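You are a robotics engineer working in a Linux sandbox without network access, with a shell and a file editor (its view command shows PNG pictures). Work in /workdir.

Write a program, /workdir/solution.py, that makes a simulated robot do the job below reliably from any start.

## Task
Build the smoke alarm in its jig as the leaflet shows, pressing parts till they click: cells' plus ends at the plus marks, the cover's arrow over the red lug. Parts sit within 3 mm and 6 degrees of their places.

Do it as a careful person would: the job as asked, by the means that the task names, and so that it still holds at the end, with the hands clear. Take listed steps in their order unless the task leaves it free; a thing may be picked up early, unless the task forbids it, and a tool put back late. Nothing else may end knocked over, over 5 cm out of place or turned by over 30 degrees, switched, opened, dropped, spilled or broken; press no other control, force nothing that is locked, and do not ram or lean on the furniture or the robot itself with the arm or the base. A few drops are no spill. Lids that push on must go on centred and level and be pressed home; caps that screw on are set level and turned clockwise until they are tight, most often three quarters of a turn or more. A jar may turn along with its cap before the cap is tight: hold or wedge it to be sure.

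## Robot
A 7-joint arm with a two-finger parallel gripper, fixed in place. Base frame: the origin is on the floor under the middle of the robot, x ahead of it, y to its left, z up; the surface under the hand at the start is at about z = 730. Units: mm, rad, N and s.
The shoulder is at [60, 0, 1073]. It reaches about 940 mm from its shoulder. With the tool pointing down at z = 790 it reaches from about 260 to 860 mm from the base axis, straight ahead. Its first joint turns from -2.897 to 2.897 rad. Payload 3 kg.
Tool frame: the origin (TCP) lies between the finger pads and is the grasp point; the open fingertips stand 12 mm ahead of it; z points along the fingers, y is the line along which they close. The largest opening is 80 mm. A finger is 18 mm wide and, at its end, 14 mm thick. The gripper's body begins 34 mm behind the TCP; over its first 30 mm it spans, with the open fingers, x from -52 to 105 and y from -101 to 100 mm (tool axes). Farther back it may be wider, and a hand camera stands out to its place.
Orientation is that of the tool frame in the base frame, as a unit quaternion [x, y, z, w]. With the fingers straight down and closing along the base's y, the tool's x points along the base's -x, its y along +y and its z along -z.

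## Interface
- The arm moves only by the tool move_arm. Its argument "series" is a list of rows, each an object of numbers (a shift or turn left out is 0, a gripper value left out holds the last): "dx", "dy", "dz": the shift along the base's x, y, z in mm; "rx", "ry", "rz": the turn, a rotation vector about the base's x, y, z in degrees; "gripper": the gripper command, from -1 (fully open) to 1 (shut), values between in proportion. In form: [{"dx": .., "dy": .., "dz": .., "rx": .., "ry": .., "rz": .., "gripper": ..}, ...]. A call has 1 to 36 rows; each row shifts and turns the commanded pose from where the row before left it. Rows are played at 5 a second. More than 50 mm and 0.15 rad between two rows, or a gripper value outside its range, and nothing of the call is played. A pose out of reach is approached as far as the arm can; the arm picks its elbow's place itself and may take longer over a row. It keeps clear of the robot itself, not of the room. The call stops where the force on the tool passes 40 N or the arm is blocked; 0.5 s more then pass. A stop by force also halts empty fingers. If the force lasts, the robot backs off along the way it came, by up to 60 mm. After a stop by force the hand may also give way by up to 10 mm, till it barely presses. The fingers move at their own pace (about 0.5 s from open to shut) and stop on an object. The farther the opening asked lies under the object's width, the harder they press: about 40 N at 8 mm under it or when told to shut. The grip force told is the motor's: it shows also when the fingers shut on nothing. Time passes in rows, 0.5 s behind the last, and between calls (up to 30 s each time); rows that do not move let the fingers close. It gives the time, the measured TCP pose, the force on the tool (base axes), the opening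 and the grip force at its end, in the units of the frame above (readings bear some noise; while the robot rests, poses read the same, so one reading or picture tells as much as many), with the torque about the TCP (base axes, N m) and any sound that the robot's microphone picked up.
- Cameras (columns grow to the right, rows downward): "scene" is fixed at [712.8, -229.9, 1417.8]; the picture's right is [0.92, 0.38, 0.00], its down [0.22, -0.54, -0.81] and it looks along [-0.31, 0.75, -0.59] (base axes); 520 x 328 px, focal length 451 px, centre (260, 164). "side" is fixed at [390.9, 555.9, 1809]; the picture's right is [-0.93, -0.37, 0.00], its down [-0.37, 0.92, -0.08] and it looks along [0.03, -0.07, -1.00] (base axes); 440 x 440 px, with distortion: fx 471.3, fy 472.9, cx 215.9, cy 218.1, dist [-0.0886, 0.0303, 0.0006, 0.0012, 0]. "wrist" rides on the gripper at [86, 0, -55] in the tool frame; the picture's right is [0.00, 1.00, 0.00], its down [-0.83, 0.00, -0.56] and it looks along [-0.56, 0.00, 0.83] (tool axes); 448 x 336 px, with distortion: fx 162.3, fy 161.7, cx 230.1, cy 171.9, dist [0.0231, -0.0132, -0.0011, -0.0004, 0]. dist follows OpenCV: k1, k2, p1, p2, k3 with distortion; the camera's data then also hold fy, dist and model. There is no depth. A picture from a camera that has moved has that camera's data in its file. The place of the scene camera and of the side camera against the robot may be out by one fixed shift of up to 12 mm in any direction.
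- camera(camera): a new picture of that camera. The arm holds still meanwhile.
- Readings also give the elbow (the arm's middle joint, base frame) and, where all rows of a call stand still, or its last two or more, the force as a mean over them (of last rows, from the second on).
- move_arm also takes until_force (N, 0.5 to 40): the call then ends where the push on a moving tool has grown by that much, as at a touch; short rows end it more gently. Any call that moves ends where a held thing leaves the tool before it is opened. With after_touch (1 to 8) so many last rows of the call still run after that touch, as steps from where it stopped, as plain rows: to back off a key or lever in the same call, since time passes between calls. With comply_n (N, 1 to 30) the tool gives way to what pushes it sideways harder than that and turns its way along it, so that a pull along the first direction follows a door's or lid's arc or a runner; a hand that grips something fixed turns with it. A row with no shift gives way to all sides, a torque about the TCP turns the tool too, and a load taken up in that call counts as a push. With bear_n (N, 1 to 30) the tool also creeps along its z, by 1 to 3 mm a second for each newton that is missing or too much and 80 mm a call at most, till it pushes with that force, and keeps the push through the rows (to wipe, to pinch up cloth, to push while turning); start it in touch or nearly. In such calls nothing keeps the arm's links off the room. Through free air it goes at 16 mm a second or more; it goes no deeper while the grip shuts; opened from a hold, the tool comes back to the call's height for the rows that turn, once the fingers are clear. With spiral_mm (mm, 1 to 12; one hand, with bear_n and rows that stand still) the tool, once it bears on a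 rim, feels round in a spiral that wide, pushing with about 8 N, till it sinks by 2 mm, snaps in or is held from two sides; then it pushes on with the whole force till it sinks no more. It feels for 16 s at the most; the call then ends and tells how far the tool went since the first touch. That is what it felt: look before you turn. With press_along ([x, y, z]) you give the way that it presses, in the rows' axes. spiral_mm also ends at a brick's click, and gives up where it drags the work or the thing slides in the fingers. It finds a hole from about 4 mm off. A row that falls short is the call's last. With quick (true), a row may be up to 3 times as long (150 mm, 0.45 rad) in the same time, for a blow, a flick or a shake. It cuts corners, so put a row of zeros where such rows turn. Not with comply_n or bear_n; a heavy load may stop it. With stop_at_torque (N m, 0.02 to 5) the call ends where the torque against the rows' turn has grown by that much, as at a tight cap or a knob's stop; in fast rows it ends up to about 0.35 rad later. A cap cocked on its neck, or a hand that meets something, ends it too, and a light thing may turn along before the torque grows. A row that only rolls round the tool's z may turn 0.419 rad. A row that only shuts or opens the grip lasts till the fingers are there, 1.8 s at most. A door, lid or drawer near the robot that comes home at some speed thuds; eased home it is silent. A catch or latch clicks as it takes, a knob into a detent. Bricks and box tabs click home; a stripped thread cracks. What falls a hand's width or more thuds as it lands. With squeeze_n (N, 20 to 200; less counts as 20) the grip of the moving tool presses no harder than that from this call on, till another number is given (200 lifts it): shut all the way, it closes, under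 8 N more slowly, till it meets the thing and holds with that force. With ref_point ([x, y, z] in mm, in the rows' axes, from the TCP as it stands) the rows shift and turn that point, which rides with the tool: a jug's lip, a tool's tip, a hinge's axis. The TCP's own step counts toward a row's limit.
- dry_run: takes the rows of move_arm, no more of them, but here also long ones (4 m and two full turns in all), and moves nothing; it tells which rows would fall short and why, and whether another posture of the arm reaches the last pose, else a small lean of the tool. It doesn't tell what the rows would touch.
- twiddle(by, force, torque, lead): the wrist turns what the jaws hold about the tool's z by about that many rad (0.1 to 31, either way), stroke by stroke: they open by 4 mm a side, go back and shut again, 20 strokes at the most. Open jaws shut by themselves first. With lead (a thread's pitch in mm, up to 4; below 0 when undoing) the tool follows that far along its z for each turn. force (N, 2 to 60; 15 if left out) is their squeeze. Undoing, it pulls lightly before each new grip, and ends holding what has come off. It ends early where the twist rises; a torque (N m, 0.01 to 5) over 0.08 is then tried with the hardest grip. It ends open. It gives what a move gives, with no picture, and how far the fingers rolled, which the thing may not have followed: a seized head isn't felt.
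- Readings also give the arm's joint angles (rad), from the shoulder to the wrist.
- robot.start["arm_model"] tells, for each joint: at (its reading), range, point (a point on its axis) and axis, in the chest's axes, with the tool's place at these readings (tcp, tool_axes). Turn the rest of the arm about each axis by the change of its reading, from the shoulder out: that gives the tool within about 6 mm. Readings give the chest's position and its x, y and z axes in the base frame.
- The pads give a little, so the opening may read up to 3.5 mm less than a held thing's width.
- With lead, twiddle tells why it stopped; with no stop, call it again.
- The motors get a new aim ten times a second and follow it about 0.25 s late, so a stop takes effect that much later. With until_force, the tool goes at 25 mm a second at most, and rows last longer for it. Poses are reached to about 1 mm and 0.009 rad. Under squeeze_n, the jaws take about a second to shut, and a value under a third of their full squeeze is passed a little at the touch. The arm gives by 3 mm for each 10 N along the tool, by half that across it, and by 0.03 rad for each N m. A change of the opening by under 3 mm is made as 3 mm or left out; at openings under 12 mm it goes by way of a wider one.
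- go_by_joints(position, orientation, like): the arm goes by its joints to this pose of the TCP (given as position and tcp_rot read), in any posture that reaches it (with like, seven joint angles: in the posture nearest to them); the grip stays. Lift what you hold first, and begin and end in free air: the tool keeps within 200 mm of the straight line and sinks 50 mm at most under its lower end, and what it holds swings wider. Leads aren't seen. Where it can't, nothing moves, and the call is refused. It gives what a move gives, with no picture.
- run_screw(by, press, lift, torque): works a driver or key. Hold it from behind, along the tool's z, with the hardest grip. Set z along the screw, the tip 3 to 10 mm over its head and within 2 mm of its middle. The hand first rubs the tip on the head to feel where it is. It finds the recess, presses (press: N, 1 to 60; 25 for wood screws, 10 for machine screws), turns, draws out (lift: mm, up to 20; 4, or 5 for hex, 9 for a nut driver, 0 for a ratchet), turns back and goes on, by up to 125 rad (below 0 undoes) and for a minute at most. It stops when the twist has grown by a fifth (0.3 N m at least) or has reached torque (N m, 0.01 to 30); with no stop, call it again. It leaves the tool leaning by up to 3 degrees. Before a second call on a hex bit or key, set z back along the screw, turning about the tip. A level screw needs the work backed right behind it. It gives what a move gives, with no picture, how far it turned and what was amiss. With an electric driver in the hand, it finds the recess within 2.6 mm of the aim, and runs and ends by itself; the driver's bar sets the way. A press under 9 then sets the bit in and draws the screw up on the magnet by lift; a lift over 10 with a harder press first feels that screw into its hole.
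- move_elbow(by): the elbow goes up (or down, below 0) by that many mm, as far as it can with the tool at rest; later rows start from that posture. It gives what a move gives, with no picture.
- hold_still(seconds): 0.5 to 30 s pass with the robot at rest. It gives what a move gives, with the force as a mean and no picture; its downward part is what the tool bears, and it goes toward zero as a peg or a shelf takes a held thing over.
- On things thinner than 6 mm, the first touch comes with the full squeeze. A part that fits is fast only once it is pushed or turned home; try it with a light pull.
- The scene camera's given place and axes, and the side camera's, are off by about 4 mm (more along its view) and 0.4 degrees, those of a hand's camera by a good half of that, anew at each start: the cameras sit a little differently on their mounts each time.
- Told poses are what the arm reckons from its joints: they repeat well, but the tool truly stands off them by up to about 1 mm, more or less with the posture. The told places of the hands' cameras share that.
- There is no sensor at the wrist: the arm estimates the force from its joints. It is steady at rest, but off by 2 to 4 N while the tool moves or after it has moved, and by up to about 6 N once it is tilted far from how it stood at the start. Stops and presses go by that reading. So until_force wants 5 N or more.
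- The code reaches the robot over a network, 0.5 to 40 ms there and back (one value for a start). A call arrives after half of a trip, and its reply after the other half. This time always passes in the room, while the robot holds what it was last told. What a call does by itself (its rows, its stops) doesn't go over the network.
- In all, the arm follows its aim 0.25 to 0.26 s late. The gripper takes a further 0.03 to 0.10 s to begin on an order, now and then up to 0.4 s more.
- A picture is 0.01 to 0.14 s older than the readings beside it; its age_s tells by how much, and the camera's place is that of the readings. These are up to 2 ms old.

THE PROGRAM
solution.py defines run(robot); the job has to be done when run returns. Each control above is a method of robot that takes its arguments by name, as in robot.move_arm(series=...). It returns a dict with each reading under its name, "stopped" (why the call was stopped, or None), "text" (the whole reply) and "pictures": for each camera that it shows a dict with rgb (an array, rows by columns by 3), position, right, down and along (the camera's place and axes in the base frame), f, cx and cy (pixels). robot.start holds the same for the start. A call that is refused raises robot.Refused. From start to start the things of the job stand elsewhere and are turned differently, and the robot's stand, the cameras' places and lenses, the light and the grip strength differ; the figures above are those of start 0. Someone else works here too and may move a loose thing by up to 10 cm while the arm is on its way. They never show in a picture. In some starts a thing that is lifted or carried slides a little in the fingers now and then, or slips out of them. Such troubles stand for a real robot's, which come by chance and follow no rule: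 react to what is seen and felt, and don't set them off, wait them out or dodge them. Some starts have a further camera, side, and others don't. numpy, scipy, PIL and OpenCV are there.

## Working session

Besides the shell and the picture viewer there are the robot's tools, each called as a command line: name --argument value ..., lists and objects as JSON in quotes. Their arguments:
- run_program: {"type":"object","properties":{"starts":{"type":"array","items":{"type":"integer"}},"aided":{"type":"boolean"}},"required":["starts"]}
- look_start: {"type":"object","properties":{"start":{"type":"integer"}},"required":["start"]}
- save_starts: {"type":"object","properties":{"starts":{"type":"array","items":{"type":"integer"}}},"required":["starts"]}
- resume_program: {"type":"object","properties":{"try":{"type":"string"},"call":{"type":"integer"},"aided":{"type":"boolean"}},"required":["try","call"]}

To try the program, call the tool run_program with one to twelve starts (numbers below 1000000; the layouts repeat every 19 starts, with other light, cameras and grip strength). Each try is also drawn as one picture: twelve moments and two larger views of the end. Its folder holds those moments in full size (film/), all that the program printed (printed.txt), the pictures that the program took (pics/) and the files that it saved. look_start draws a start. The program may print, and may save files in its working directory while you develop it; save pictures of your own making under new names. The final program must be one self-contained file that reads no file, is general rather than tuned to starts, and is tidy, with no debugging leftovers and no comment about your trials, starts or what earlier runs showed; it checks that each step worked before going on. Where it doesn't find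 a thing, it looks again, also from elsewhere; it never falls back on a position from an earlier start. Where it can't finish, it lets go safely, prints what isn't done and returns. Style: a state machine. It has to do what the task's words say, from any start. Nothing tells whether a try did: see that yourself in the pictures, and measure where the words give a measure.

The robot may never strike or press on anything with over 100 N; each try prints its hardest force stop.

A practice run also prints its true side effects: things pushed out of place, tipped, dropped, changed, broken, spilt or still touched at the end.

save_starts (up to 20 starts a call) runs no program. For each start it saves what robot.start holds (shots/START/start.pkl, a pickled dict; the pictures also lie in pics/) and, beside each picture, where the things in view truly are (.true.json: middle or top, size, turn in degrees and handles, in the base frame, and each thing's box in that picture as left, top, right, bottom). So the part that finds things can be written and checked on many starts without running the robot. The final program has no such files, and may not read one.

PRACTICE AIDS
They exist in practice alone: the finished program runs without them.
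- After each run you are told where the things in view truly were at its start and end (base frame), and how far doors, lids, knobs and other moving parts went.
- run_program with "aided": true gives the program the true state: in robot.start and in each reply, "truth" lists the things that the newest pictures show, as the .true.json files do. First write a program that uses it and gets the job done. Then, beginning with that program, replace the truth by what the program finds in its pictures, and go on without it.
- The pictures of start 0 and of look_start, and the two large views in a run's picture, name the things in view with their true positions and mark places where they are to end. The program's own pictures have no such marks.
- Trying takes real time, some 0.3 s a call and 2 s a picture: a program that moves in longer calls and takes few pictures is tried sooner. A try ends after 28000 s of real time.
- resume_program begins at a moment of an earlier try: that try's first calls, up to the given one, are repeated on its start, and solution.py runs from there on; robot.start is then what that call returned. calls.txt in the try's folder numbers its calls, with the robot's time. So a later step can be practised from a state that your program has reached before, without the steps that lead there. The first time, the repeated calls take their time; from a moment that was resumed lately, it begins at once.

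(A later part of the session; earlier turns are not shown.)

```bash
cd /workdir && cat src/a_base.py src/b_model.py
```

```text
import math
from dataclasses import dataclass, replace
from functools import cached_property, lru_cache

import cv2
import numpy as np
from scipy import ndimage
from scipy.spatial.transform import Rotation


# ---------------------------------------------------------------- frames

def frame(x=0.0, y=0.0, z=0.0, yaw=0.0, pitch=0.0, roll=0.0):
    """A 4x4 pose; the angles are in degrees, about z, then the new y, then the new x."""
    a, b, c = math.radians(yaw), math.radians(pitch), math.radians(roll)
    ca, sa, cb, sb, cc, sc = math.cos(a), math.sin(a), math.cos(b), math.sin(b), math.cos(c), math.sin(c)
    return np.array([[ca * cb, ca * sb * sc - sa * cc, ca * sb * cc + sa * sc, x],
                     [sa * cb, sa * sb * sc + ca * cc, sa * sb * cc - ca * sc, y],
                     [-sb, cb * sc, cb * cc, z],
                     [0.0, 0.0, 0.0, 1.0]])


def inverse(pose):
    out = np.eye(4)
    out[:3, :3] = pose[:3, :3].T
    out[:3, 3] = -pose[:3, :3].T @ pose[:3, 3]
    return out


def apply(pose, points):
    return np.asarray(points, float) @ pose[:3, :3].T + pose[:3, 3]


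def shifted(pose, x=0.0, y=0.0, z=0.0):
    """The pose moved along the outer frame's axes."""
    return frame(x, y, z) @ pose


def nudged(pose, twist, about):
    """The pose moved by twist[:3] and turned by the rotation vector twist[3:] about a point."""
    turn = cv2.Rodrigues(np.asarray(twist[3:], float))[0]
    out = np.eye(4)
    out[:3, :3] = turn @ pose[:3, :3]
    out[:3, 3] = turn @ (pose[:3, 3] - about) + about + twist[:3]
    return out


def turn_between(start, end):
    """Rotation vector that takes the axes of one pose to those of another."""
    return Rotation.from_matrix(end[:3, :3] @ start[:3, :3].T).as_rotvec()


def norm(vector):
    return float(np.linalg.norm(vector))


def heading(vector):
    return math.degrees(math.atan2(vector[1], vector[0]))


def wrap(degrees):
    return (degrees + 180.0) % 360.0 - 180.0


# ---------------------------------------------------------------- solid models

# Colours as multiples of the table's colour.
COLOURS = {
    "table": (1.0, 1.0, 1.0), "white": (1.05, 1.12, 1.30), "black": (0.14, 0.148, 0.17),
    "grey": (0.42, 0.46, 0.56), "mesh": (0.37, 0.37, 0.38), "navy": (0.31, 0.43, 0.68),
    "green": (0.23, 0.53, 0.37), "orange": (1.12, 0.59, 0.28), "purple": (0.50, 0.36, 0.90),
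    "blue": (0.26, 0.50, 1.05), "red": (1.0, 0.31, 0.31), "teal": (0.29, 0.73, 0.77),
    "yellow": (1.12, 0.96, 0.24), "brass": (0.85, 0.69, 0.23), "indigo": (0.28, 0.26, 0.56),
    "lilac": (0.72, 0.53, 1.02), "paper": (1.12, 1.16, 1.25), "print": (0.62, 0.66, 0.77),
}


@dataclass
class Solid:
    """An upright prism with a round or a square outline, hollow if it has a bore."""
    round: bool
    half: tuple
    z: tuple
    colour: str
    at: tuple = (0.0, 0.0)
    bore: tuple = None
    yaw: float = 0.0
    traced: bool = True


def disc(radius, z, colour, at=(0.0, 0.0), bore=None, traced=True):
    return Solid(True, (radius, radius), z, colour, at, bore and (bore, bore), 0.0, traced)


def block(half, z, colour, at=(0.0, 0.0), bore=None, yaw=0.0, traced=True):
    return Solid(False, half, z, colour, at, bore, yaw, traced)


def slab_span(start, step, low, high):
    step = np.where(np.abs(step) < 1e-9, 1e-9, step)
    a, b = (low - start) / step, (high - start) / step
    return np.minimum(a, b), np.maximum(a, b)


def outline_span(is_round, half, start, step):
    """Where flat rays enter and leave an outline."""
    if not is_round:
        (a0, a1), (b0, b1) = (slab_span(start[k], step[:, k], -half[k], half[k]) for k in (0, 1))
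        return np.maximum(a0, b0), np.minimum(a1, b1)
    a = (step ** 2).sum(1) + 1e-12
    b = step @ start
    square = b * b - a * (start @ start - half[0] ** 2)
    root = np.sqrt(np.maximum(square, 0.0))
    return np.where(square > 0, (-b - root) / a, np.inf), np.where(square > 0, (-b + root) / a, -np.inf)


def cast(solids, eye, rays):
    """For each ray from the eye: how far it goes and which solid it meets (-1: none)."""
    reach = np.full(len(rays), np.inf)
    met = np.full(len(rays), -1)
    for index, solid in enumerate(solids):
        axes = frame(yaw=solid.yaw)[:2, :2]
        start, step = (eye[:2] - solid.at) @ axes, rays[:, :2] @ axes
        z0, z1 = slab_span(eye[2], rays[:, 2], *solid.z)
        t0, t1 = outline_span(solid.round, solid.half, start, step)
        t0, t1 = np.maximum(t0, z0), np.minimum(t1, z1)
        if solid.bore:
            b0, b1 = outline_span(solid.round, solid.bore, start, step)
            t0 = np.where((b0 <= t0) & (t0 < b1), b1, t0)
        nearer = (t0 <= t1) & (t0 > 0) & (t0 < reach)
        reach[nearer], met[nearer] = t0[nearer], index
    return reach, met


def unit_outline(is_round, half, pitch):
    """Points along an outline, in units of its half sizes, and its directions there."""
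    if is_round:
        count = int(np.clip(2 * math.pi * half[0] / pitch, 12, 120))
        angle = (np.arange(count) + 0.5) * 2 * math.pi / count
        return np.c_[np.cos(angle), np.sin(angle)], np.c_[-np.sin(angle), np.cos(angle)]
    points, along = [], []
    for axis in (0, 1):
        span = max(0.2, 1 - 1.3 / half[axis])
        for t in np.linspace(-span, span, int(np.clip(2 * half[axis] / pitch, 2, 30))):
            for side in (-1.0, 1.0):
                points.append((side, t) if axis else (t, side))
                along.append((0.0, 1.0) if axis else (1.0, 0.0))
    return np.array(points), np.array(along)


def edge_marks(solids, eye, pitch):
    """Places on the solids' edges and silhouettes, as rows of
    (solid, on the bore?, u, v, w in units of the solid, direction of the edge)."""
    rows = []
    for index, solid in enumerate(solids):
        if not solid.traced:
            continue
        height = solid.z[1] - solid.z[0]
        for inner, half in enumerate((solid.half, solid.bore) if solid.bore else (solid.half,)):
            points, along = unit_outline(solid.round, half, pitch)
            ones = np.ones(len(points))
            for level in (1.0, 0.0) if height > 0.5 else (1.0,):
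                rows.append(np.c_[index * ones, inner * ones, points, level * ones, along, 0 * ones])
        if height < 3:
            continue
        corners = [(-1, -1), (-1, 1), (1, -1), (1, 1)]
        if solid.round:
            offset = eye[:2] - solid.at
            if norm(offset) <= solid.half[0]:
                continue
            middle, spread = math.atan2(offset[1], offset[0]), math.acos(solid.half[0] / norm(offset))
            corners = [(math.cos(middle + s), math.sin(middle + s)) for s in (-spread, spread)]
        levels = np.linspace(1.3 / height, 1 - 1.3 / height, max(2, int(height / pitch)))
        rows.append(np.array([(index, 0, u, v, w, 0, 0, 1) for u, v in corners for w in levels], float))
    return np.vstack(rows)


def mark_places(solids, marks):
    """Positions and directions of edge marks in the model's frame."""
    table = np.array([(*s.half, *(s.bore or s.half), *s.at, *s.z, math.radians(s.yaw)) for s in solids])
    row = table[marks[:, 0].astype(int)]
    flat = marks[:, 2:4] * np.where(marks[:, 1:2] > 0, row[:, 2:4], row[:, 0:2])
    cos, sin = np.cos(row[:, 8]), np.sin(row[:, 8])
    points = np.c_[row[:, 4] + cos * flat[:, 0] - sin * flat[:, 1], row[:, 5] + sin * flat[:, 0] + cos * flat[:, 1],
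                   row[:, 6] + marks[:, 4] * (row[:, 7] - row[:, 6])]
    return points, np.c_[cos * marks[:, 5] - sin * marks[:, 6], sin * marks[:, 5] + cos * marks[:, 6], marks[:, 7]]


# ---------------------------------------------------------------- the kit

def polar(radius, degrees):
    return radius * math.cos(math.radians(degrees)), radius * math.sin(math.radians(degrees))


def film(level):
    return level, level + 0.02


def optic(colour):
    lenses = [block((0.02, 1.65), (10.15, 13.45), "black", (side * 3.95, 0)) for side in (-1, 1)]
    return [block((3.95, 5.8), (0, 18.5), colour)] + lenses


JIG_TOP = 10.0
JIG = ([disc(87.8, (0, JIG_TOP), "navy")]
       + [block((3.3, 14.1), (JIG_TOP, 16.1), "white", polar(76.8, a), yaw=a) for a in (30, 90, 150, 210, 330)]
       + [block((5.0, 5.4), (JIG_TOP, 15.8), "red", (x, -76.5)) for x in (-13.05, 13.05)]
       + [block((9, 10), (0, 6), "white", (x, 0), traced=False) for x in (-97, 97)])

SHELL = ([disc(69.3, (0, 14.9), "white", bore=66.9), disc(67, (0, 3), "white", traced=False),
          block((6.55, 5.3), (0, 5.2), "red", (0, -74.4))]
         + [disc(5, (3, 8), "white", at, traced=False) for at in ((0, 0), (50, 0), (-50, 0), (-28, 22), (24, -22))]
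         + [disc(4, (3, 15), "white", at, traced=False) for at in ((-24, -22), (28, 22))]
         + [block((28.3, 9.9), (3, 9.4), "white", (0, y), (26.1, 7.7), traced=False) for y in (-47, 47)])

BOARD = ([block((58, 28.9), (0, 1.7), "green"),
          block((5.5, 6.55), film(1.7), "orange", (-8.1, 0.6)), block((5.5, 6.55), film(1.7), "purple", (8.1, 0.6)),
          disc(8.9, (1.7, 5.6), "black", (-43.1, 4.0), 6.5), disc(7.1, (1.7, 7.6), "white", (-40.2, -20.5), 5.2),
          block((7.05, 12.3), (1.7, 6.8), "black", (44.85, -11), (5.8, 10.6)),
          disc(6.3, (1.7, 18.8), "indigo", (46.1, 19.1), traced=False)]
         + [disc(2, (1.7, 7), "white", (0, y), traced=False) for y in (-13, 13)])

CHAMBER = [disc(19.65, (0, 9.25), "black", bore=17), disc(17, (0, 3), "black", traced=False),
           block((6.25, 8.3), (3, 7.3), "orange", (-8, 0), (4.4, 6.3)),
           block((6.25, 8.3), (3, 7.3), "purple", (8, 0), (4.4, 6.3))]

COVER = ([disc(72.8, (0, 26.3), "white"), disc(70.9, (26.3, 29.3), "white"), disc(26.6, (29.3, 43.6), "white", traced=False),
          disc(9.2, (29.3, 33.5), "white", (45.2, -20), 6, traced=False),
          disc(2.7, film(29.3), "red", (-40, -20.5)), disc(10.3, film(29.3), "print", (-45.9, 6.05))]
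         + [block((1.5, 3.2), film(29.3), "red", np.add((0, -59.9), polar(1.5, a)), yaw=a) for a in (90, 210, 330)])

MODELS = {
    "jig": JIG, "leaflet": [block((210, 150), (-2, 0), "paper", (0, 150))],
    "stand": [block((47.5, 19.2), (0, 3), "black")] + [block((4, 19.2), (3, 11), "black", (x, 0)) for x in (-43.5, 43.5)],
    "rest": [block((35.5, 17.5), (0, 6.5), "black")],
    "shell": SHELL, "board": BOARD, "chamber": CHAMBER, "cover": COVER,
    "emitter": optic("orange"), "receiver": optic("purple"),
    "horn": [disc(12.25, (4.5, 16), "brass"), disc(6, (0, 4.5), "brass"), disc(2.7, film(16), "black")],
    "pipe": [disc(5.65, (6, 21.5), "red"), disc(4.15, (0, 6), "red")],
    "radio": [block((6.3, 11.3), (5.5, 19.5), "blue"), block((4.6, 9.8), (0, 5.5), "black")],
    "screen": [disc(22.3, (0, 26.5), "mesh")],
    "lid": [disc(22.3, (4.3, 11.8), "grey"), disc(19.5, (0, 4.3), "grey", traced=False)],
    "cell": [disc(6.85, (-24.3, 15), "indigo"), disc(6.85, (15, 24.3), "lilac")],
    "button": [disc(8.1, (6, 12.5), "teal"), disc(5.2, (0, 6), "teal")],
    "cap": [disc(29.5, (0, 16.1), "yellow"), disc(7.5, (16.1, 28), "yellow")],
}
```

```bash
cd /workdir && cat src/c_view.py src/d_kin.py
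```

```text
# ---------------------------------------------------------------- pictures

CAMERA_MOUNT = np.array([[0.0, -0.8271, -0.5621, 85.6], [1.0, 0.0, 0.0, 0.0],
                         [0.0, -0.5621, 0.8271, -53.9], [0.0, 0.0, 0.0, 1.0]])


def hand_solids(width):
    """What the hand hides from its own camera, in the tool's frame."""
    solids = [block((24, 110), (-120, -32.5), "white")]
    for side in (-1, 1):
        solids.append(block((10.3, 8.5), (-9.5, 13.3), "black", (0, side * (width / 2 + 7.2))))
        solids.append(block((11.5, 8), (-17, -9.5), "white", (0, side * (width / 2 + 13))))
        solids.append(block((12.5, 9.5), (-34, -17), "white", (0, side * (width / 2 + 19))))
    return solids


def table_colour(rgb, tint):
    """The commonest bright colour whose tint lies near the given one."""
    pixels = cv2.blur(rgb.astype(np.float32), (5, 5))[::4, ::4].reshape(-1, 3)
    pixels = pixels[(pixels.min(1) > 40) & (pixels.max(1) < 245)]
    tints = np.log(pixels[:, [0, 2]] / pixels[:, 1:2])
    centre, near = np.log(tint), pixels
    for radius in (0.07, 0.05, 0.035, 0.035):
        close = np.linalg.norm(tints - centre, axis=1) < radius
        if close.sum() > 30:
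            centre, near = np.median(tints[close], axis=0), pixels[close]
    return np.percentile(near[:, 1], 60) * np.array([math.exp(centre[0]), 1.0, math.exp(centre[1])])


def split_colours(colours):
    """Tint and lightness, both on a logarithmic scale."""
    logs = np.log(np.maximum(colours, 0) + 0.04)
    light = logs.mean(-1)
    return logs - light[..., None], light


def widened(image, margin):
    return cv2.dilate(image, cv2.getStructuringElement(cv2.MORPH_ELLIPSE, (2 * margin + 1,) * 2))


class View:
    """A wrist picture with its lens and pose; colours are multiples of the table's."""

    def __init__(self, picture, width, mount):
        self.focal = np.array([picture["f"], picture.get("fy", picture["f"])], float)
        self.centre = np.array([picture["cx"], picture["cy"]], float)
        self.dist = np.array(picture.get("dist", np.zeros(5)), float)
        told = np.eye(4)
        told[:3, :3] = Rotation.from_matrix(np.array([picture[k] for k in ("right", "down", "along")]).T).as_matrix()
        told[:3, 3] = picture["position"]
        self.tool = told @ inverse(CAMERA_MOUNT)
        self.mount = mount
        self.hand = hand_solids(width)
        rgb = np.asarray(picture["rgb"])
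        body = rgb[-25:, 100:-100].reshape(-1, 3).mean(0)
        colour = table_colour(rgb[:235], np.array([1.045 * body[0], 0.895 * body[2]]) / body[1])
        self.image = (rgb / colour).astype(np.float32)
        self.likenesses = {}

    @property
    def pose(self):
        return self.tool @ self.mount

    @property
    def eye(self):
        return self.pose[:3, 3]

    def project(self, points):
        local = apply(inverse(self.pose), points)
        depth = np.maximum(local[..., 2], 1e-3)
        x, y = np.clip(local[..., 0] / depth, -1.7, 1.7), np.clip(local[..., 1] / depth, -1.4, 1.4)
        k1, k2, p1, p2, k3 = self.dist
        r = x * x + y * y
        gain = 1 + r * (k1 + r * (k2 + r * k3))
        bent = np.stack([x * gain + 2 * p1 * x * y + p2 * (r + 2 * x * x),
                         y * gain + p1 * (r + 2 * y * y) + 2 * p2 * x * y], -1)
        return bent * self.focal + self.centre

    def rays(self, pixels):
        lens = np.array([[self.focal[0], 0, self.centre[0]], [0, self.focal[1], self.centre[1]], [0, 0, 1]])
        flat = cv2.undistortPoints(np.asarray(pixels, float).reshape(-1, 1, 2), lens, self.dist).reshape(-1, 2)
        rays = np.c_[flat, np.ones(len(flat))] @ self.pose[:3, :3].T
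        return rays / np.linalg.norm(rays, axis=1, keepdims=True)

    def inside(self, pixels, margin=3):
        size = np.array(self.image.shape[1::-1])
        return ((pixels > margin) & (pixels < size - 1 - margin)).all(-1)

    def sample(self, pixels, image=None, method=cv2.INTER_CUBIC):
        """Colours at a two-dimensional array of pixel places."""
        pixels = pixels.astype(np.float32)
        return cv2.remap(self.image if image is None else image, pixels[..., 0], pixels[..., 1],
                         method, borderMode=cv2.BORDER_REPLICATE)

    def cast(self, solids, pose, rays):
        back = inverse(pose)
        return cast(solids, apply(back, self.eye), rays @ back[:3, :3].T)

    def render(self, solids, pose, outline=None):
        """For each pixel, which of the solids it shows (-1: none)."""
        height, width = self.image.shape[:2]
        low, high = np.zeros(2, int), np.array([width, height])
        if outline is not None:
            pixels = self.project(outline)
            low, high = (np.clip(corner, 0, high).astype(int) for corner in (pixels.min(0) - 2, pixels.max(0) + 3))
        shown = np.full((height, width), -1)
        if (high > low).all():
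            step = 1 + (high - low).max() // 110
            y, x = np.mgrid[low[1]:high[1]:step, low[0]:high[0]:step] + (step - 1) / 2
            met = self.cast(solids, pose, self.rays(np.c_[x.ravel(), y.ravel()]))[1].reshape(x.shape)
            window = shown[low[1]:high[1], low[0]:high[0]]
            window[:] = met.repeat(step, 0).repeat(step, 1)[:window.shape[0], :window.shape[1]]
        return shown

    @cached_property
    def unblocked(self):
        """1 where the hand leaves the view free, else 0."""
        return 1 - widened((self.render(self.hand, self.tool) >= 0).astype(np.float32), 5)

    @cached_property
    def shades(self):
        return split_colours(cv2.GaussianBlur(self.image, (0, 0), 0.7))

    def likeness(self, colour):
        """How much each pixel looks like a colour, in light or shade and under more or less sheen."""
        if colour not in self.likenesses:
            tint, light = self.shades
            own_tint, own_light = split_colours(np.array(COLOURS[colour], np.float32))
            share = np.clip(tint @ own_tint / (own_tint @ own_tint + 1e-6), 0.7, 1.4)
            off = np.linalg.norm(tint - share[..., None] * own_tint, axis=-1)
            off /= 0.028 + 0.11 * norm(own_tint) + 0.011 * np.exp(-light)
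            dim = np.maximum(np.abs(light - own_light + 0.15) - 0.35, 0) / 0.22
            self.likenesses[colour] = np.exp(-0.5 * (off ** 2 + dim ** 2)).astype(np.float32)
        return self.likenesses[colour]


# ---------------------------------------------------------------- fitting models to pictures

def contrast_filter(inner, outer):
    """Weights over R, G, B that rise by 1 from the outer colour to the inner and are little moved by shadows."""
    step = np.array(COLOURS[inner]) - COLOURS[outer]
    light = step.mean()
    weights = step - light + 0.6 * math.copysign(max(abs(light) - 0.35, 0.0), light)
    if norm(weights) < 0.1:
        return None
    return weights / (weights @ step)


@dataclass
class Trace:
    """The edges of a model that one picture should show."""
    view: View
    marks: np.ndarray
    points: np.ndarray
    normals: np.ndarray
    filters: np.ndarray
    found: np.ndarray = None
    strength: np.ndarray = None


def visible_edges(view, solids, pose, ground="table", others=(), pitch=1.5):
    """Edge marks that are in view and part two different colours, with their normals in the picture."""
    marks = edge_marks(solids, apply(inverse(pose), view.eye), pitch)
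    points, along = mark_places(solids, marks)
    world = apply(pose, points)
    pixels = view.project(world)
    tangent = view.project(apply(pose, points + 0.2 * along)) - pixels
    normals = tangent[:, ::-1] * (1, -1) / (np.linalg.norm(tangent, axis=1, keepdims=True) + 1e-9)
    offsets = np.array([-1.6, -0.15, 0.15, 1.6])
    rays = view.rays(pixels[:, None] + offsets[:, None] * normals[:, None])
    reach, met = view.cast(solids, pose, rays)
    names = list(COLOURS)
    colour = np.array([names.index(s.colour) for s in solids] + [names.index(ground)])[met]
    own = reach.copy()
    for other, place in others:
        distance, met = view.cast(other, place, rays)
        nearer = distance < reach
        reach[nearer] = distance[nearer]
        colour[nearer] = np.array([names.index(s.colour) for s in other])[met[nearer]]
    hand = np.isfinite(view.cast(view.hand, view.tool, rays)[0]).reshape(-1, 4).any(1)
    colour, reach, own = colour.reshape(-1, 4), reach.reshape(-1, 4), own.reshape(-1, 4)
    distance = np.linalg.norm(world - view.eye, axis=1)
    keep = view.inside(pixels) & ~hand & (reach[:, 1:3].min(1) > distance - np.where(marks[:, 7] > 0, 3.0, 0.8))
    keep &= own[:, 1:3].min(1) < distance + 6
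    keep &= (colour[:, 0] == colour[:, 1]) & (colour[:, 2] == colour[:, 3]) & (colour[:, 1] != colour[:, 2])
    filters = np.zeros((len(marks), 3))
    for a, b in set(zip(colour[keep, 1], colour[keep, 2])):
        weights = contrast_filter(names[b], names[a])
        if weights is not None:
            filters[(colour[:, 1] == a) & (colour[:, 2] == b)] = weights
    keep &= filters.any(1)
    return Trace(view, marks[keep], points[keep], normals[keep], filters[keep])


def search_edges(trace, pose, span):
    """Looks across each expected edge, up to span pixels either way, for the colour step that belongs there."""
    pixels = trace.view.project(apply(pose, trace.points))
    across = np.arange(-span - 2.0, span + 2.01, 0.5)
    line = pixels[:, None] + across[:, None] * trace.normals[:, None]
    side = trace.normals[:, None, ::-1] * (1, -1)
    colours = sum(trace.view.sample(line + k * side) for k in (-1, 0, 1)) / 3
    profile = np.einsum("nkc,nc->nk", colours, trace.filters)
    slope = ndimage.gaussian_filter1d(profile, 1.5, axis=1, order=1, mode="nearest")
    middle = slope[:, 1:-1]
    peaks = (middle >= slope[:, :-2]) & (middle > slope[:, 2:]) & (np.abs(across[1:-1]) <= span)
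    best = 1 + np.argmax(np.where(peaks, middle * np.exp(-0.5 * (across[1:-1] / span) ** 2), -1), axis=1)
    rows = np.arange(len(best))
    before, top, after = slope[rows, best - 1], slope[rows, best], slope[rows, best + 1]
    offset = across[best] + 0.25 * (before - after) / np.minimum(before - 2 * top + after, -1e-9)
    trace.found = pixels + np.clip(offset, -span, span)[:, None] * trace.normals
    trace.strength = np.where(peaks[rows, best - 1], np.clip(top * 7, 0, 1), 0.0)


def misfit(trace, pose):
    return ((trace.view.project(apply(pose, trace.points)) - trace.found) * trace.normals).sum(1)


def robust_weights(trace, errors, scale):
    return trace.strength / (1 + (errors / scale) ** 2) ** 2


def agreement(traces, pose):
    """The share of the expected edges that are seen where the pose puts them."""
    seen = [np.minimum(t.strength * 3, 1) * np.exp(-0.5 * (misfit(t, pose) / 0.8) ** 2) for t in traces]
    return float(np.concatenate(seen).mean()) if seen else 0.0


STEPS = np.array([0.05, 0.05, 0.05, 0.001, 0.001, 0.001])
ON_TABLE = (5.0, 5.0, 0.0, 0.0, 0.0, 20.0)


def fit(views, solids, pose, leeway=ON_TABLE, spans=(4, 2.5, 1.5), ground="table", others=(), axes=None):
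    """Moves a model until its edges lie on those in the pictures. The leeway is how far the pose
    may be off along and about the given axes (mm, degrees). Returns the pose and its agreement."""
    sigma = np.array(leeway, float) * np.r_[np.ones(3), np.full(3, math.pi / 180)]
    free = np.flatnonzero(sigma)
    basis = np.kron(np.eye(2), np.eye(3) if axes is None else axes)
    middle = np.array([0, 0, sum(solids[0].z) / 2])
    pitch = max(1.0, solids[0].half[0] / 20)
    total, traces = np.zeros(len(free)), []
    for span in spans:
        traces = [t for t in (visible_edges(v, solids, pose, ground, others, pitch) for v in views) if len(t.points) > 5]
        if not traces:
            return pose, 0.0
        for trace in traces:
            search_edges(trace, pose, span)
        for scale in (span, span / 1.5, span / 2, span / 2):
            about = apply(pose, middle)
            normal = np.diag(1 / sigma[free] ** 2)
            pull = normal @ total
            for trace in traces:
                errors = misfit(trace, pose)
                slopes = np.array([(misfit(trace, nudged(pose, basis[:, k] * STEPS[k], about)) - errors) / STEPS[k]
                                   for k in free])
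                weights = robust_weights(trace, errors, scale) * min(2.0, 80 / len(errors))
                normal = normal + (slopes * weights) @ slopes.T
                pull = pull + (slopes * weights) @ errors
            step = -np.linalg.solve(normal, pull)
            total = total + step
            pose = nudged(pose, basis[:, free] @ step, about)
    return pose, agreement(traces, pose)


def calibrate(views, jig):
    """Fits the camera's mount and the jig's place on the table together; the jig's height is known by touch."""
    mount = views[0].mount

    def changed(step):
        return (nudged(mount, step[:6], mount[:3, 3]),
                nudged(jig, np.r_[step[6:8], 0, 0, 0, step[8]], jig[:3, 3]))

    def errors_at(step):
        new_mount, new_jig = changed(step)
        for view in views:
            view.mount = new_mount
        return np.concatenate([misfit(t, new_jig) for t in traces])

    sizes = np.r_[STEPS, STEPS[[0, 1, 5]]]
    for span in (10, 8, 5, 3, 2, 1.5):
        traces = [t for t in (visible_edges(v, JIG, jig, pitch=3) for v in views) if len(t.points) > 20]
        for trace in traces:
            search_edges(trace, jig, span)
        strength = np.concatenate([t.strength for t in traces])
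        for scale in (span, span / 1.5, span / 2):
            errors = errors_at(np.zeros(9))
            slopes = np.array([(errors_at(step) - errors) / size for step, size in zip(np.diag(sizes), sizes)])
            weights = strength / (1 + (errors / scale) ** 2) ** 2
            normal = (slopes * weights) @ slopes.T + np.diag(1e-3 / sizes ** 2)
            mount, jig = changed(-np.linalg.solve(normal, (slopes * weights) @ errors))
        errors_at(np.zeros(9))
    return mount, jig, agreement(traces, jig)


# ---------------------------------------------------------------- the arm's geometry

NEAR_BASE = 400.0


def tool_pose(x, y, z, yaw, lean=0.0):
    """The tool pointing down, its camera looking towards yaw; a positive lean tips its body that way too."""
    return frame(x, y, z, yaw, 180.0 + lean)


def bearing(point):
    """Direction of a point as seen from the shoulder."""
    return heading((point[0] - 60.0, point[1]))


def wrist_turn(pose):
    """The tool's yaw against the arm's bearing, counted within the range of the last joint."""
    return wrap(heading(pose[:3, 1]) - 90 - bearing(pose[:3, 3]) - 45) + 45


class Kinematics:
    """Forward and inverse kinematics from the arm model that the robot tells."""

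    def __init__(self, start):
        model = start["arm_model"]
        chest = np.array(start["chest position"], float)
        self.zero = np.array(model["at"], float)
        self.limits = np.array(model["range"], float)
        self.points = np.array(model["point"], float) + chest
        self.axes = np.array(model["axis"], float)
        self.tool = frame(*(chest + model["tcp"]))
        self.tool[:3, :3] = Rotation.from_matrix(np.array(model["tool_axes"]).T).as_matrix()

    def forward(self, joints):
        """The tool's pose, a point on each joint's axis, and the axes."""
        chain, points, axes = np.eye(4), [], []
        for angle, point, axis in zip(joints - self.zero, self.points, self.axes):
            points.append(apply(chain, point))
            axes.append(chain[:3, :3] @ axis)
            chain = chain @ nudged(np.eye(4), np.r_[0, 0, 0, axis * angle], point)
        return chain @ self.tool, np.array(points), np.array(axes)

    def solve(self, pose, margin=0.06):
        """Joint angles with the elbow upright, or None where the pose is out of reach."""
        azimuth = math.radians(bearing(pose[:3, 3]))
        joints = np.array([azimuth, 0.5, 0.0, 2.2, 0.0, 0.5, -math.radians(wrist_turn(pose))])
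        for _ in range(25):
            tool, points, axes = self.forward(joints)
            error = np.r_[(pose[:3, 3] - tool[:3, 3]) / 300, turn_between(tool, pose)]
            if norm(error) < 2e-3:
                inside = (joints > self.limits[:, 0] + margin) & (joints < self.limits[:, 1] - margin)
                return joints if inside.all() else None
            jacobian = np.vstack([np.cross(axes, tool[:3, 3] - points).T / 300, axes.T])
            jacobian[:, 2] = 0
            step = jacobian.T @ np.linalg.solve(jacobian @ jacobian.T + 1e-3 * np.eye(6), error)
            joints = joints + step * min(1.0, 0.5 / np.abs(step).max())
        return None

    def reaches(self, pose):
        """Close to its base, the arm brings an upright tool in further by swinging the elbow out."""
        radius = norm(pose[:2, 3])
        if pose[2, 2] < -0.9 and 320 < radius < NEAR_BASE:
            pose = shifted(pose, *(pose[:2, 3] * (NEAR_BASE / radius - 1)))
        return self.solve(pose) is not None
```

```bash
cd /workdir && cat src/e_arm.py src/f_room.py src/g_grips.py
```

```text
# ---------------------------------------------------------------- moving the arm

FINGERTIP = 12.2
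STIFFNESS = 2.9
ROW_KEYS = ("dx", "dy", "dz", "rx", "ry", "rz")


def stance(pose):
    """The tool's place, its yaw counted within the wrist's range, and what is left of its attitude."""
    yaw = bearing(pose[:3, 3]) + wrist_turn(pose)
    rest = tool_pose(0, 0, 0, yaw)[:3, :3].T @ pose[:3, :3]
    return np.r_[pose[:3, 3], yaw, np.degrees(Rotation.from_matrix(rest).as_rotvec())]


def from_stance(values):
    pose = tool_pose(*values[:4])
    pose[:3, :3] = pose[:3, :3] @ cv2.Rodrigues(np.radians(values[4:]))[0]
    return pose


def between(start, end, step=35.0, turn=7.5):
    """Poses from just after the start up to the end. They bend round the robot's base,
    and the wrist turns the way that its joint allows."""
    a, b = stance(start), stance(end)
    count = max(1, math.ceil(norm(b[:3] - a[:3]) / step), math.ceil(norm(b[3:] - a[3:]) / turn))
    nearest = min(NEAR_BASE, norm(a[:2]), norm(b[:2]))
    poses = []
    for k in range(count):
        values = a + (b - a) * (k + 1) / count
        values[:2] *= max(1.0, nearest / norm(values[:2]))
        poses.append(from_stance(values))
    return poses


def through(poses, step=35.0, turn=7.5):
    """The way from the first pose through all the others."""
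    return [pose for a, b in zip(poses, poses[1:]) if not np.allclose(a, b, atol=1e-3) for pose in between(a, b, step, turn)]


class Arm:
    """Keeps track of the commanded pose and turns poses into rows."""

    def __init__(self, robot):
        self.robot = robot
        self.kinematics = Kinematics(robot.start)
        self.clicks = 0
        self.take(robot.start)
        self.aim = self.pose

    def take(self, reading):
        self.reading = reading
        self.pose = frame(*reading["position"])
        self.pose[:3, :3] = Rotation.from_quat(reading["tcp_rot"]).as_matrix()
        self.force = np.array(reading.get("mean force", reading["ft_force"]), float)
        self.width = float(reading["width"])
        self.joints = np.array(reading["joint angles"], float)
        self.stopped = reading["stopped"] or next((key for key in reading if key.startswith("out of reach")), None)
        self.clicks += any(word in str(reading.get("heard")) for word in ("snap", "click"))

    def rows(self, poses):
        return [dict(zip(ROW_KEYS, map(float, np.r_[b[:3, 3] - a[:3, 3], np.degrees(turn_between(a, b))])))
                for a, b in zip([self.aim] + poses, poses)]

    def can_follow(self, *poses):
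        path = through([self.aim, *poses], 80.0, 30.0)
        return not path or "would fall short" not in self.robot.dry_run(series=self.rows(path[:36]))

    def play(self, poses, opening=None, rest=0, **options):
        """Goes through the poses, one a row; returns whether all rows were played."""
        rows = self.rows(poses + (poses[-1:] or [self.aim]) * max(rest, not poses))
        if opening is not None:
            rows[0]["gripper"] = float(np.clip(1 - opening / 40, -1, 1))
        for first in range(0, len(rows), 36):
            self.take(self.robot.move_arm(series=rows[first:first + 36], **options))
            if self.stopped:
                self.aim = self.pose
                return False
        self.aim = poses[-1] if poses else self.aim
        return True

    def move(self, *poses, step=35.0, **options):
        return self.play(through([self.aim, *poses], step), **options)

    def rise(self, height, **options):
        return self.move(shifted(self.aim, z=height), **options)

    def grip(self, opening, **options):
        self.play([], opening, **options)
        self.play([])

    def settle(self, pose, tolerance=0.25, tries=5):
        """Goes to a pose and works off what friction leaves of the way."""
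        self.move(pose, rest=1)
        for _ in range(tries):
            error = np.r_[pose[:3, 3] - self.pose[:3, 3], turn_between(self.pose, pose)]
            if self.stopped or norm(error[:2]) < tolerance and norm(error[3:]) < 0.012:
                break
            self.move(nudged(self.aim, 0.6 * error, self.aim[:3, 3]), rest=1)
        return not self.stopped

    def feel_down(self, depth, force=6.0, step=3.0):
        """Lowers the tool until it touches something; returns whether it did."""
        return not self.move(shifted(self.aim, z=-depth), step=step, until_force=force)

    def repose(self, pose):
        """Goes to a pose in free air by the joints, ending with the elbow upright."""
        joints = self.kinematics.solve(pose)
        self.take(self.robot.go_by_joints(position=pose[:3, 3].tolist(), like=joints.tolist(),
                                          orientation=Rotation.from_matrix(pose[:3, :3]).as_quat().tolist()))
        self.aim = self.pose if self.stopped else pose

# ---------------------------------------------------------------- room for the hand

MARGINS = (1, 2, 4, 7, 11)


def box_points(x, y, z, pitch):
    """A grid of points over the faces of a box."""
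    axes = [np.linspace(low, high, max(2, math.ceil(abs(high - low) / pitch) + 1)) for low, high in (x, y, z)]
    grid = np.stack(np.meshgrid(*axes, indexing="ij"), -1)
    on_face = np.ones(grid.shape[:3], bool)
    on_face[1:-1, 1:-1, 1:-1] = False
    return grid[on_face]


HAND_BODY = np.vstack([box_points((-22, 22), (-101, 101), (-50, -34), 7),
                       box_points((-31, 31), (-101, 101), (-100, -50), 9),
                       box_points((-54, -30), (-35, 35), (-85, -48), 7),
                       box_points((30, 76), (-14, 14), (-83, -62), 7),
                       box_points((76, 98), (-14, 14), (-83, -52), 7),
                       box_points((98, 108), (-14, 14), (-83, -62), 7),
                       box_points((-55, 55), (-55, 55), (-280, -100), 22)])


@lru_cache(maxsize=None)
def finger_points(width, opening):
    """The space that the fingers sweep between an opening and a part's width."""
    near, far = width / 2, opening / 2
    one = np.vstack([box_points((-9, 9), (near, far + 14.5), (-8, FINGERTIP), 2),
                     box_points((-10, 10), (near, far + 20), (-17, -8), 4),
                     box_points((-11, 11), (near, far + 27), (-34, -17), 5)])
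    return np.vstack([one, one * (1, -1, 1)])


def corner_points(solids):
    """Points on the outlines of a model's solids."""
    return mark_places(solids, edge_marks([replace(s, traced=True) for s in solids], np.zeros(3), 4))[0]


class Thing:
    """A model at a pose."""

    def __init__(self, kind, pose, score=1.0):
        self.kind, self.pose, self.score = kind, pose, score
        self.solids = MODELS[kind]

    @cached_property
    def outline(self):
        return apply(self.pose, corner_points(self.solids))

    @property
    def centre(self):
        return (self.outline.min(0) + self.outline.max(0)) / 2

    def from_above(self, x, y):
        """Its heights over a grid (0 beside it), and which solid is on top there."""
        eye = self.centre + (0, 0, 1e5)
        rays = np.c_[x.ravel(), y.ravel(), np.full(x.size, self.centre[2])] - eye
        back = inverse(self.pose)
        reach, met = cast(self.solids, apply(back, eye), rays @ back[:3, :3].T)
        return np.where(met >= 0, eye[2] + reach * rays[:, 2], 0).reshape(x.shape), met.reshape(x.shape)

    @cached_property
    def patch(self):
        """Its corner in the base frame, and its heights on a millimetre grid, widened by each margin."""
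        low = np.floor(self.outline.min(0)[:2]).astype(int) - MARGINS[-1] - 1
        high = np.ceil(self.outline.max(0)[:2]).astype(int) + MARGINS[-1] + 2
        x, y = np.mgrid[low[0]:high[0], low[1]:high[1]]
        heights = self.from_above(x, y)[0].astype(np.float32)
        return low, np.array([widened(heights, margin) for margin in MARGINS])


class Relief:
    """The heights of all that stands on the table, against which poses of the hand are checked."""

    def __init__(self, patches, table):
        self.table = table
        self.low = np.min([low for low, _ in patches], axis=0) - 1
        size = np.max([low + maps.shape[1:] for low, maps in patches], axis=0) + 1 - self.low
        self.maps = np.zeros((len(MARGINS), *size), np.float32)
        for low, maps in patches:
            x, y = low - self.low
            window = self.maps[:, x:x + maps.shape[1], y:y + maps.shape[2]]
            np.maximum(window, maps, out=window)

    def gap(self, points, level):
        """The least height of the points over the things, these widened by one of the margins."""
        cells = np.clip(np.rint(points[:, :2]).astype(int) - self.low, 0, np.array(self.maps.shape[1:]) - 1)
        return float((points[:, 2] - self.maps[level, cells[:, 0], cells[:, 1]]).min())

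    def room(self, tool, width, opening):
        """The widest margin that the hand keeps at a pose, or 0 where it would touch something."""
        body, fingers = apply(tool, HAND_BODY), apply(tool, finger_points(width, opening))
        if body[:, 2].min() < self.table + 2.5 or fingers[:, 2].min() < self.table + 0.3:
            return 0
        kept = 0
        for level, margin in enumerate(MARGINS):
            if self.gap(fingers, level) < 0.5 or self.gap(body, max(level, 2)) < 3:
                break
            kept = margin
        return kept

    def passes(self, body, hanging):
        """Whether the hand's body and what hangs below it are well clear, as for travelling."""
        return (min(body[:, 2].min(), hanging[:, 2].min()) > self.table + 10
                and self.gap(body, -1) > 8 and self.gap(hanging, -2) > 6)

# ---------------------------------------------------------------- ways to hold the parts

@dataclass
class Grip:
    """The tool's pose in a part's frame, the part's width there, and the opening to come and go with."""
    tool: np.ndarray
    width: float
    opening: float


def from_above(width, tips, yaws=range(0, 360, 15), at=(0.0, 0.0), slack=9.0):
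    return [Grip(tool_pose(*at, tips + FINGERTIP, yaw), width, width + slack) for yaw in yaws]


CELL_FLAT = frame(pitch=90)

GRIPS = {
    "shell": [grip for a in (32, 148, 212, 328) for grip in from_above(3.0, 7.0, (a - 90, a + 90), polar(68.1, a))],
    "board": from_above(12.6, 8.0, at=(46.1, 19.1)),
    "chamber": from_above(39.3, 2.0),
    "emitter": from_above(11.6, 8.0, (0, 180)),
    "receiver": from_above(11.6, 8.0, (0, 180)),
    "pipe": from_above(11.3, 8.0),
    "radio": from_above(12.6, 7.5, (90, 270)),
    "horn": from_above(24.5, 7.0),
    "screen": from_above(44.6, 13.0),
    "lid": from_above(44.6, 6.3),
    "cell": [replace(grip, tool=inverse(CELL_FLAT) @ grip.tool) for grip in from_above(50.0, -1.5, (90, 270), (0.6, 0))],
    "cover": from_above(53.2, 31.5, [yaw for yaw in range(0, 360, 15) if abs(wrap(2 * (yaw - 66))) > 70]),
    "cap": from_above(15.0, 17.5),
    "button": from_above(16.2, 6.8),
}

ROUND = ("pipe", "horn", "screen", "lid", "cap", "button")
TWO_WAY = ("emitter", "receiver", "radio")
BOX_SIDE_LEAN, CAMERA_SIDE_LEAN = 50.0, -33.0


def level_cell(pose):
    """The same cell, spun about its axis so that its x points down."""
    axis = pose[:3, 2]
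    return frame(*pose[:3, 3], heading(axis), math.degrees(math.acos(np.clip(axis[2], -1, 1))))


def right_way_up(thing):
    return abs(thing.pose[2, 2]) < 0.6 if thing.kind == "cell" else thing.pose[2, 2] > 0.85


def extent(thing, yaw):
    """The least and the greatest coordinates of a thing in level axes turned by yaw."""
    points = apply(frame(yaw=-yaw), thing.outline)
    return points.min(0), points.max(0)


def side_headings(thing):
    """Directions along which a thing that is not upright can be turned a quarter: its top, if that lies level."""
    if abs(thing.pose[2, 2]) < 0.7:
        return [heading(thing.pose[:3, 2])]
    return [heading(thing.pose[:3, 0]) + turn for turn in range(0, 360, 90 if thing.kind in TWO_WAY else 30)]


def turning_grips(thing, table):
    """Leaning grips on a lying thing, each with the opposite lean that brings its top up."""
    for top in side_headings(thing):
        low, high = extent(thing, top)
        middle = (low + high) / 2
        for lean, other in ((BOX_SIDE_LEAN, CAMERA_SIDE_LEAN), (CAMERA_SIDE_LEAN, BOX_SIDE_LEAN)):
            place = apply(frame(yaw=top), (max(low[0] + 16.2, middle[0]), middle[1], max(table + 15.8, middle[2] + 1)))
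            tool = tool_pose(*place, top if lean > 0 else top + 180, lean)
            yield Grip(inverse(thing.pose) @ tool, high[1] - low[1], high[1] - low[1] + 9), other


def shifting_grips(thing, table):
    """Upright grips by which a thing can be moved as it lies."""
    if right_way_up(thing):
        yield from GRIPS[thing.kind]
    if right_way_up(thing) and thing.kind != "cell":
        return
    for turn in (0, 180, 90, 270):
        yaw = side_headings(thing)[0] + turn
        low, high = extent(thing, yaw)
        width, middle = high[1] - low[1], (low + high) / 2
        for along in (0, -6, 6) if width < 68 else ():
            place = apply(frame(yaw=yaw), (middle[0] + along, middle[1], max(table + 1, middle[2] - 5) + FINGERTIP))
            yield Grip(inverse(thing.pose) @ tool_pose(*place, yaw), width, width + 8)


def resting(kind, pose, table):
    """The thing as it comes to lie on the table: on the face that is nearest to being down."""
    up = pose[2, :3]
    if kind not in TWO_WAY and abs(up[2]) < 0.7:
        flat = np.array([up[0], up[1], 0.0]) / norm(up[:2])
    else:
        flat = np.where(np.abs(up) == np.abs(up).max(), np.sign(up), 0.0)
    thing = Thing(kind, pose)
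    thing = Thing(kind, nudged(pose, np.r_[0, 0, 0, np.cross(pose[:3, :3] @ flat, (0, 0, 1))], thing.centre))
    return Thing(kind, shifted(thing.pose, z=table - thing.outline[:, 2].min()))
```

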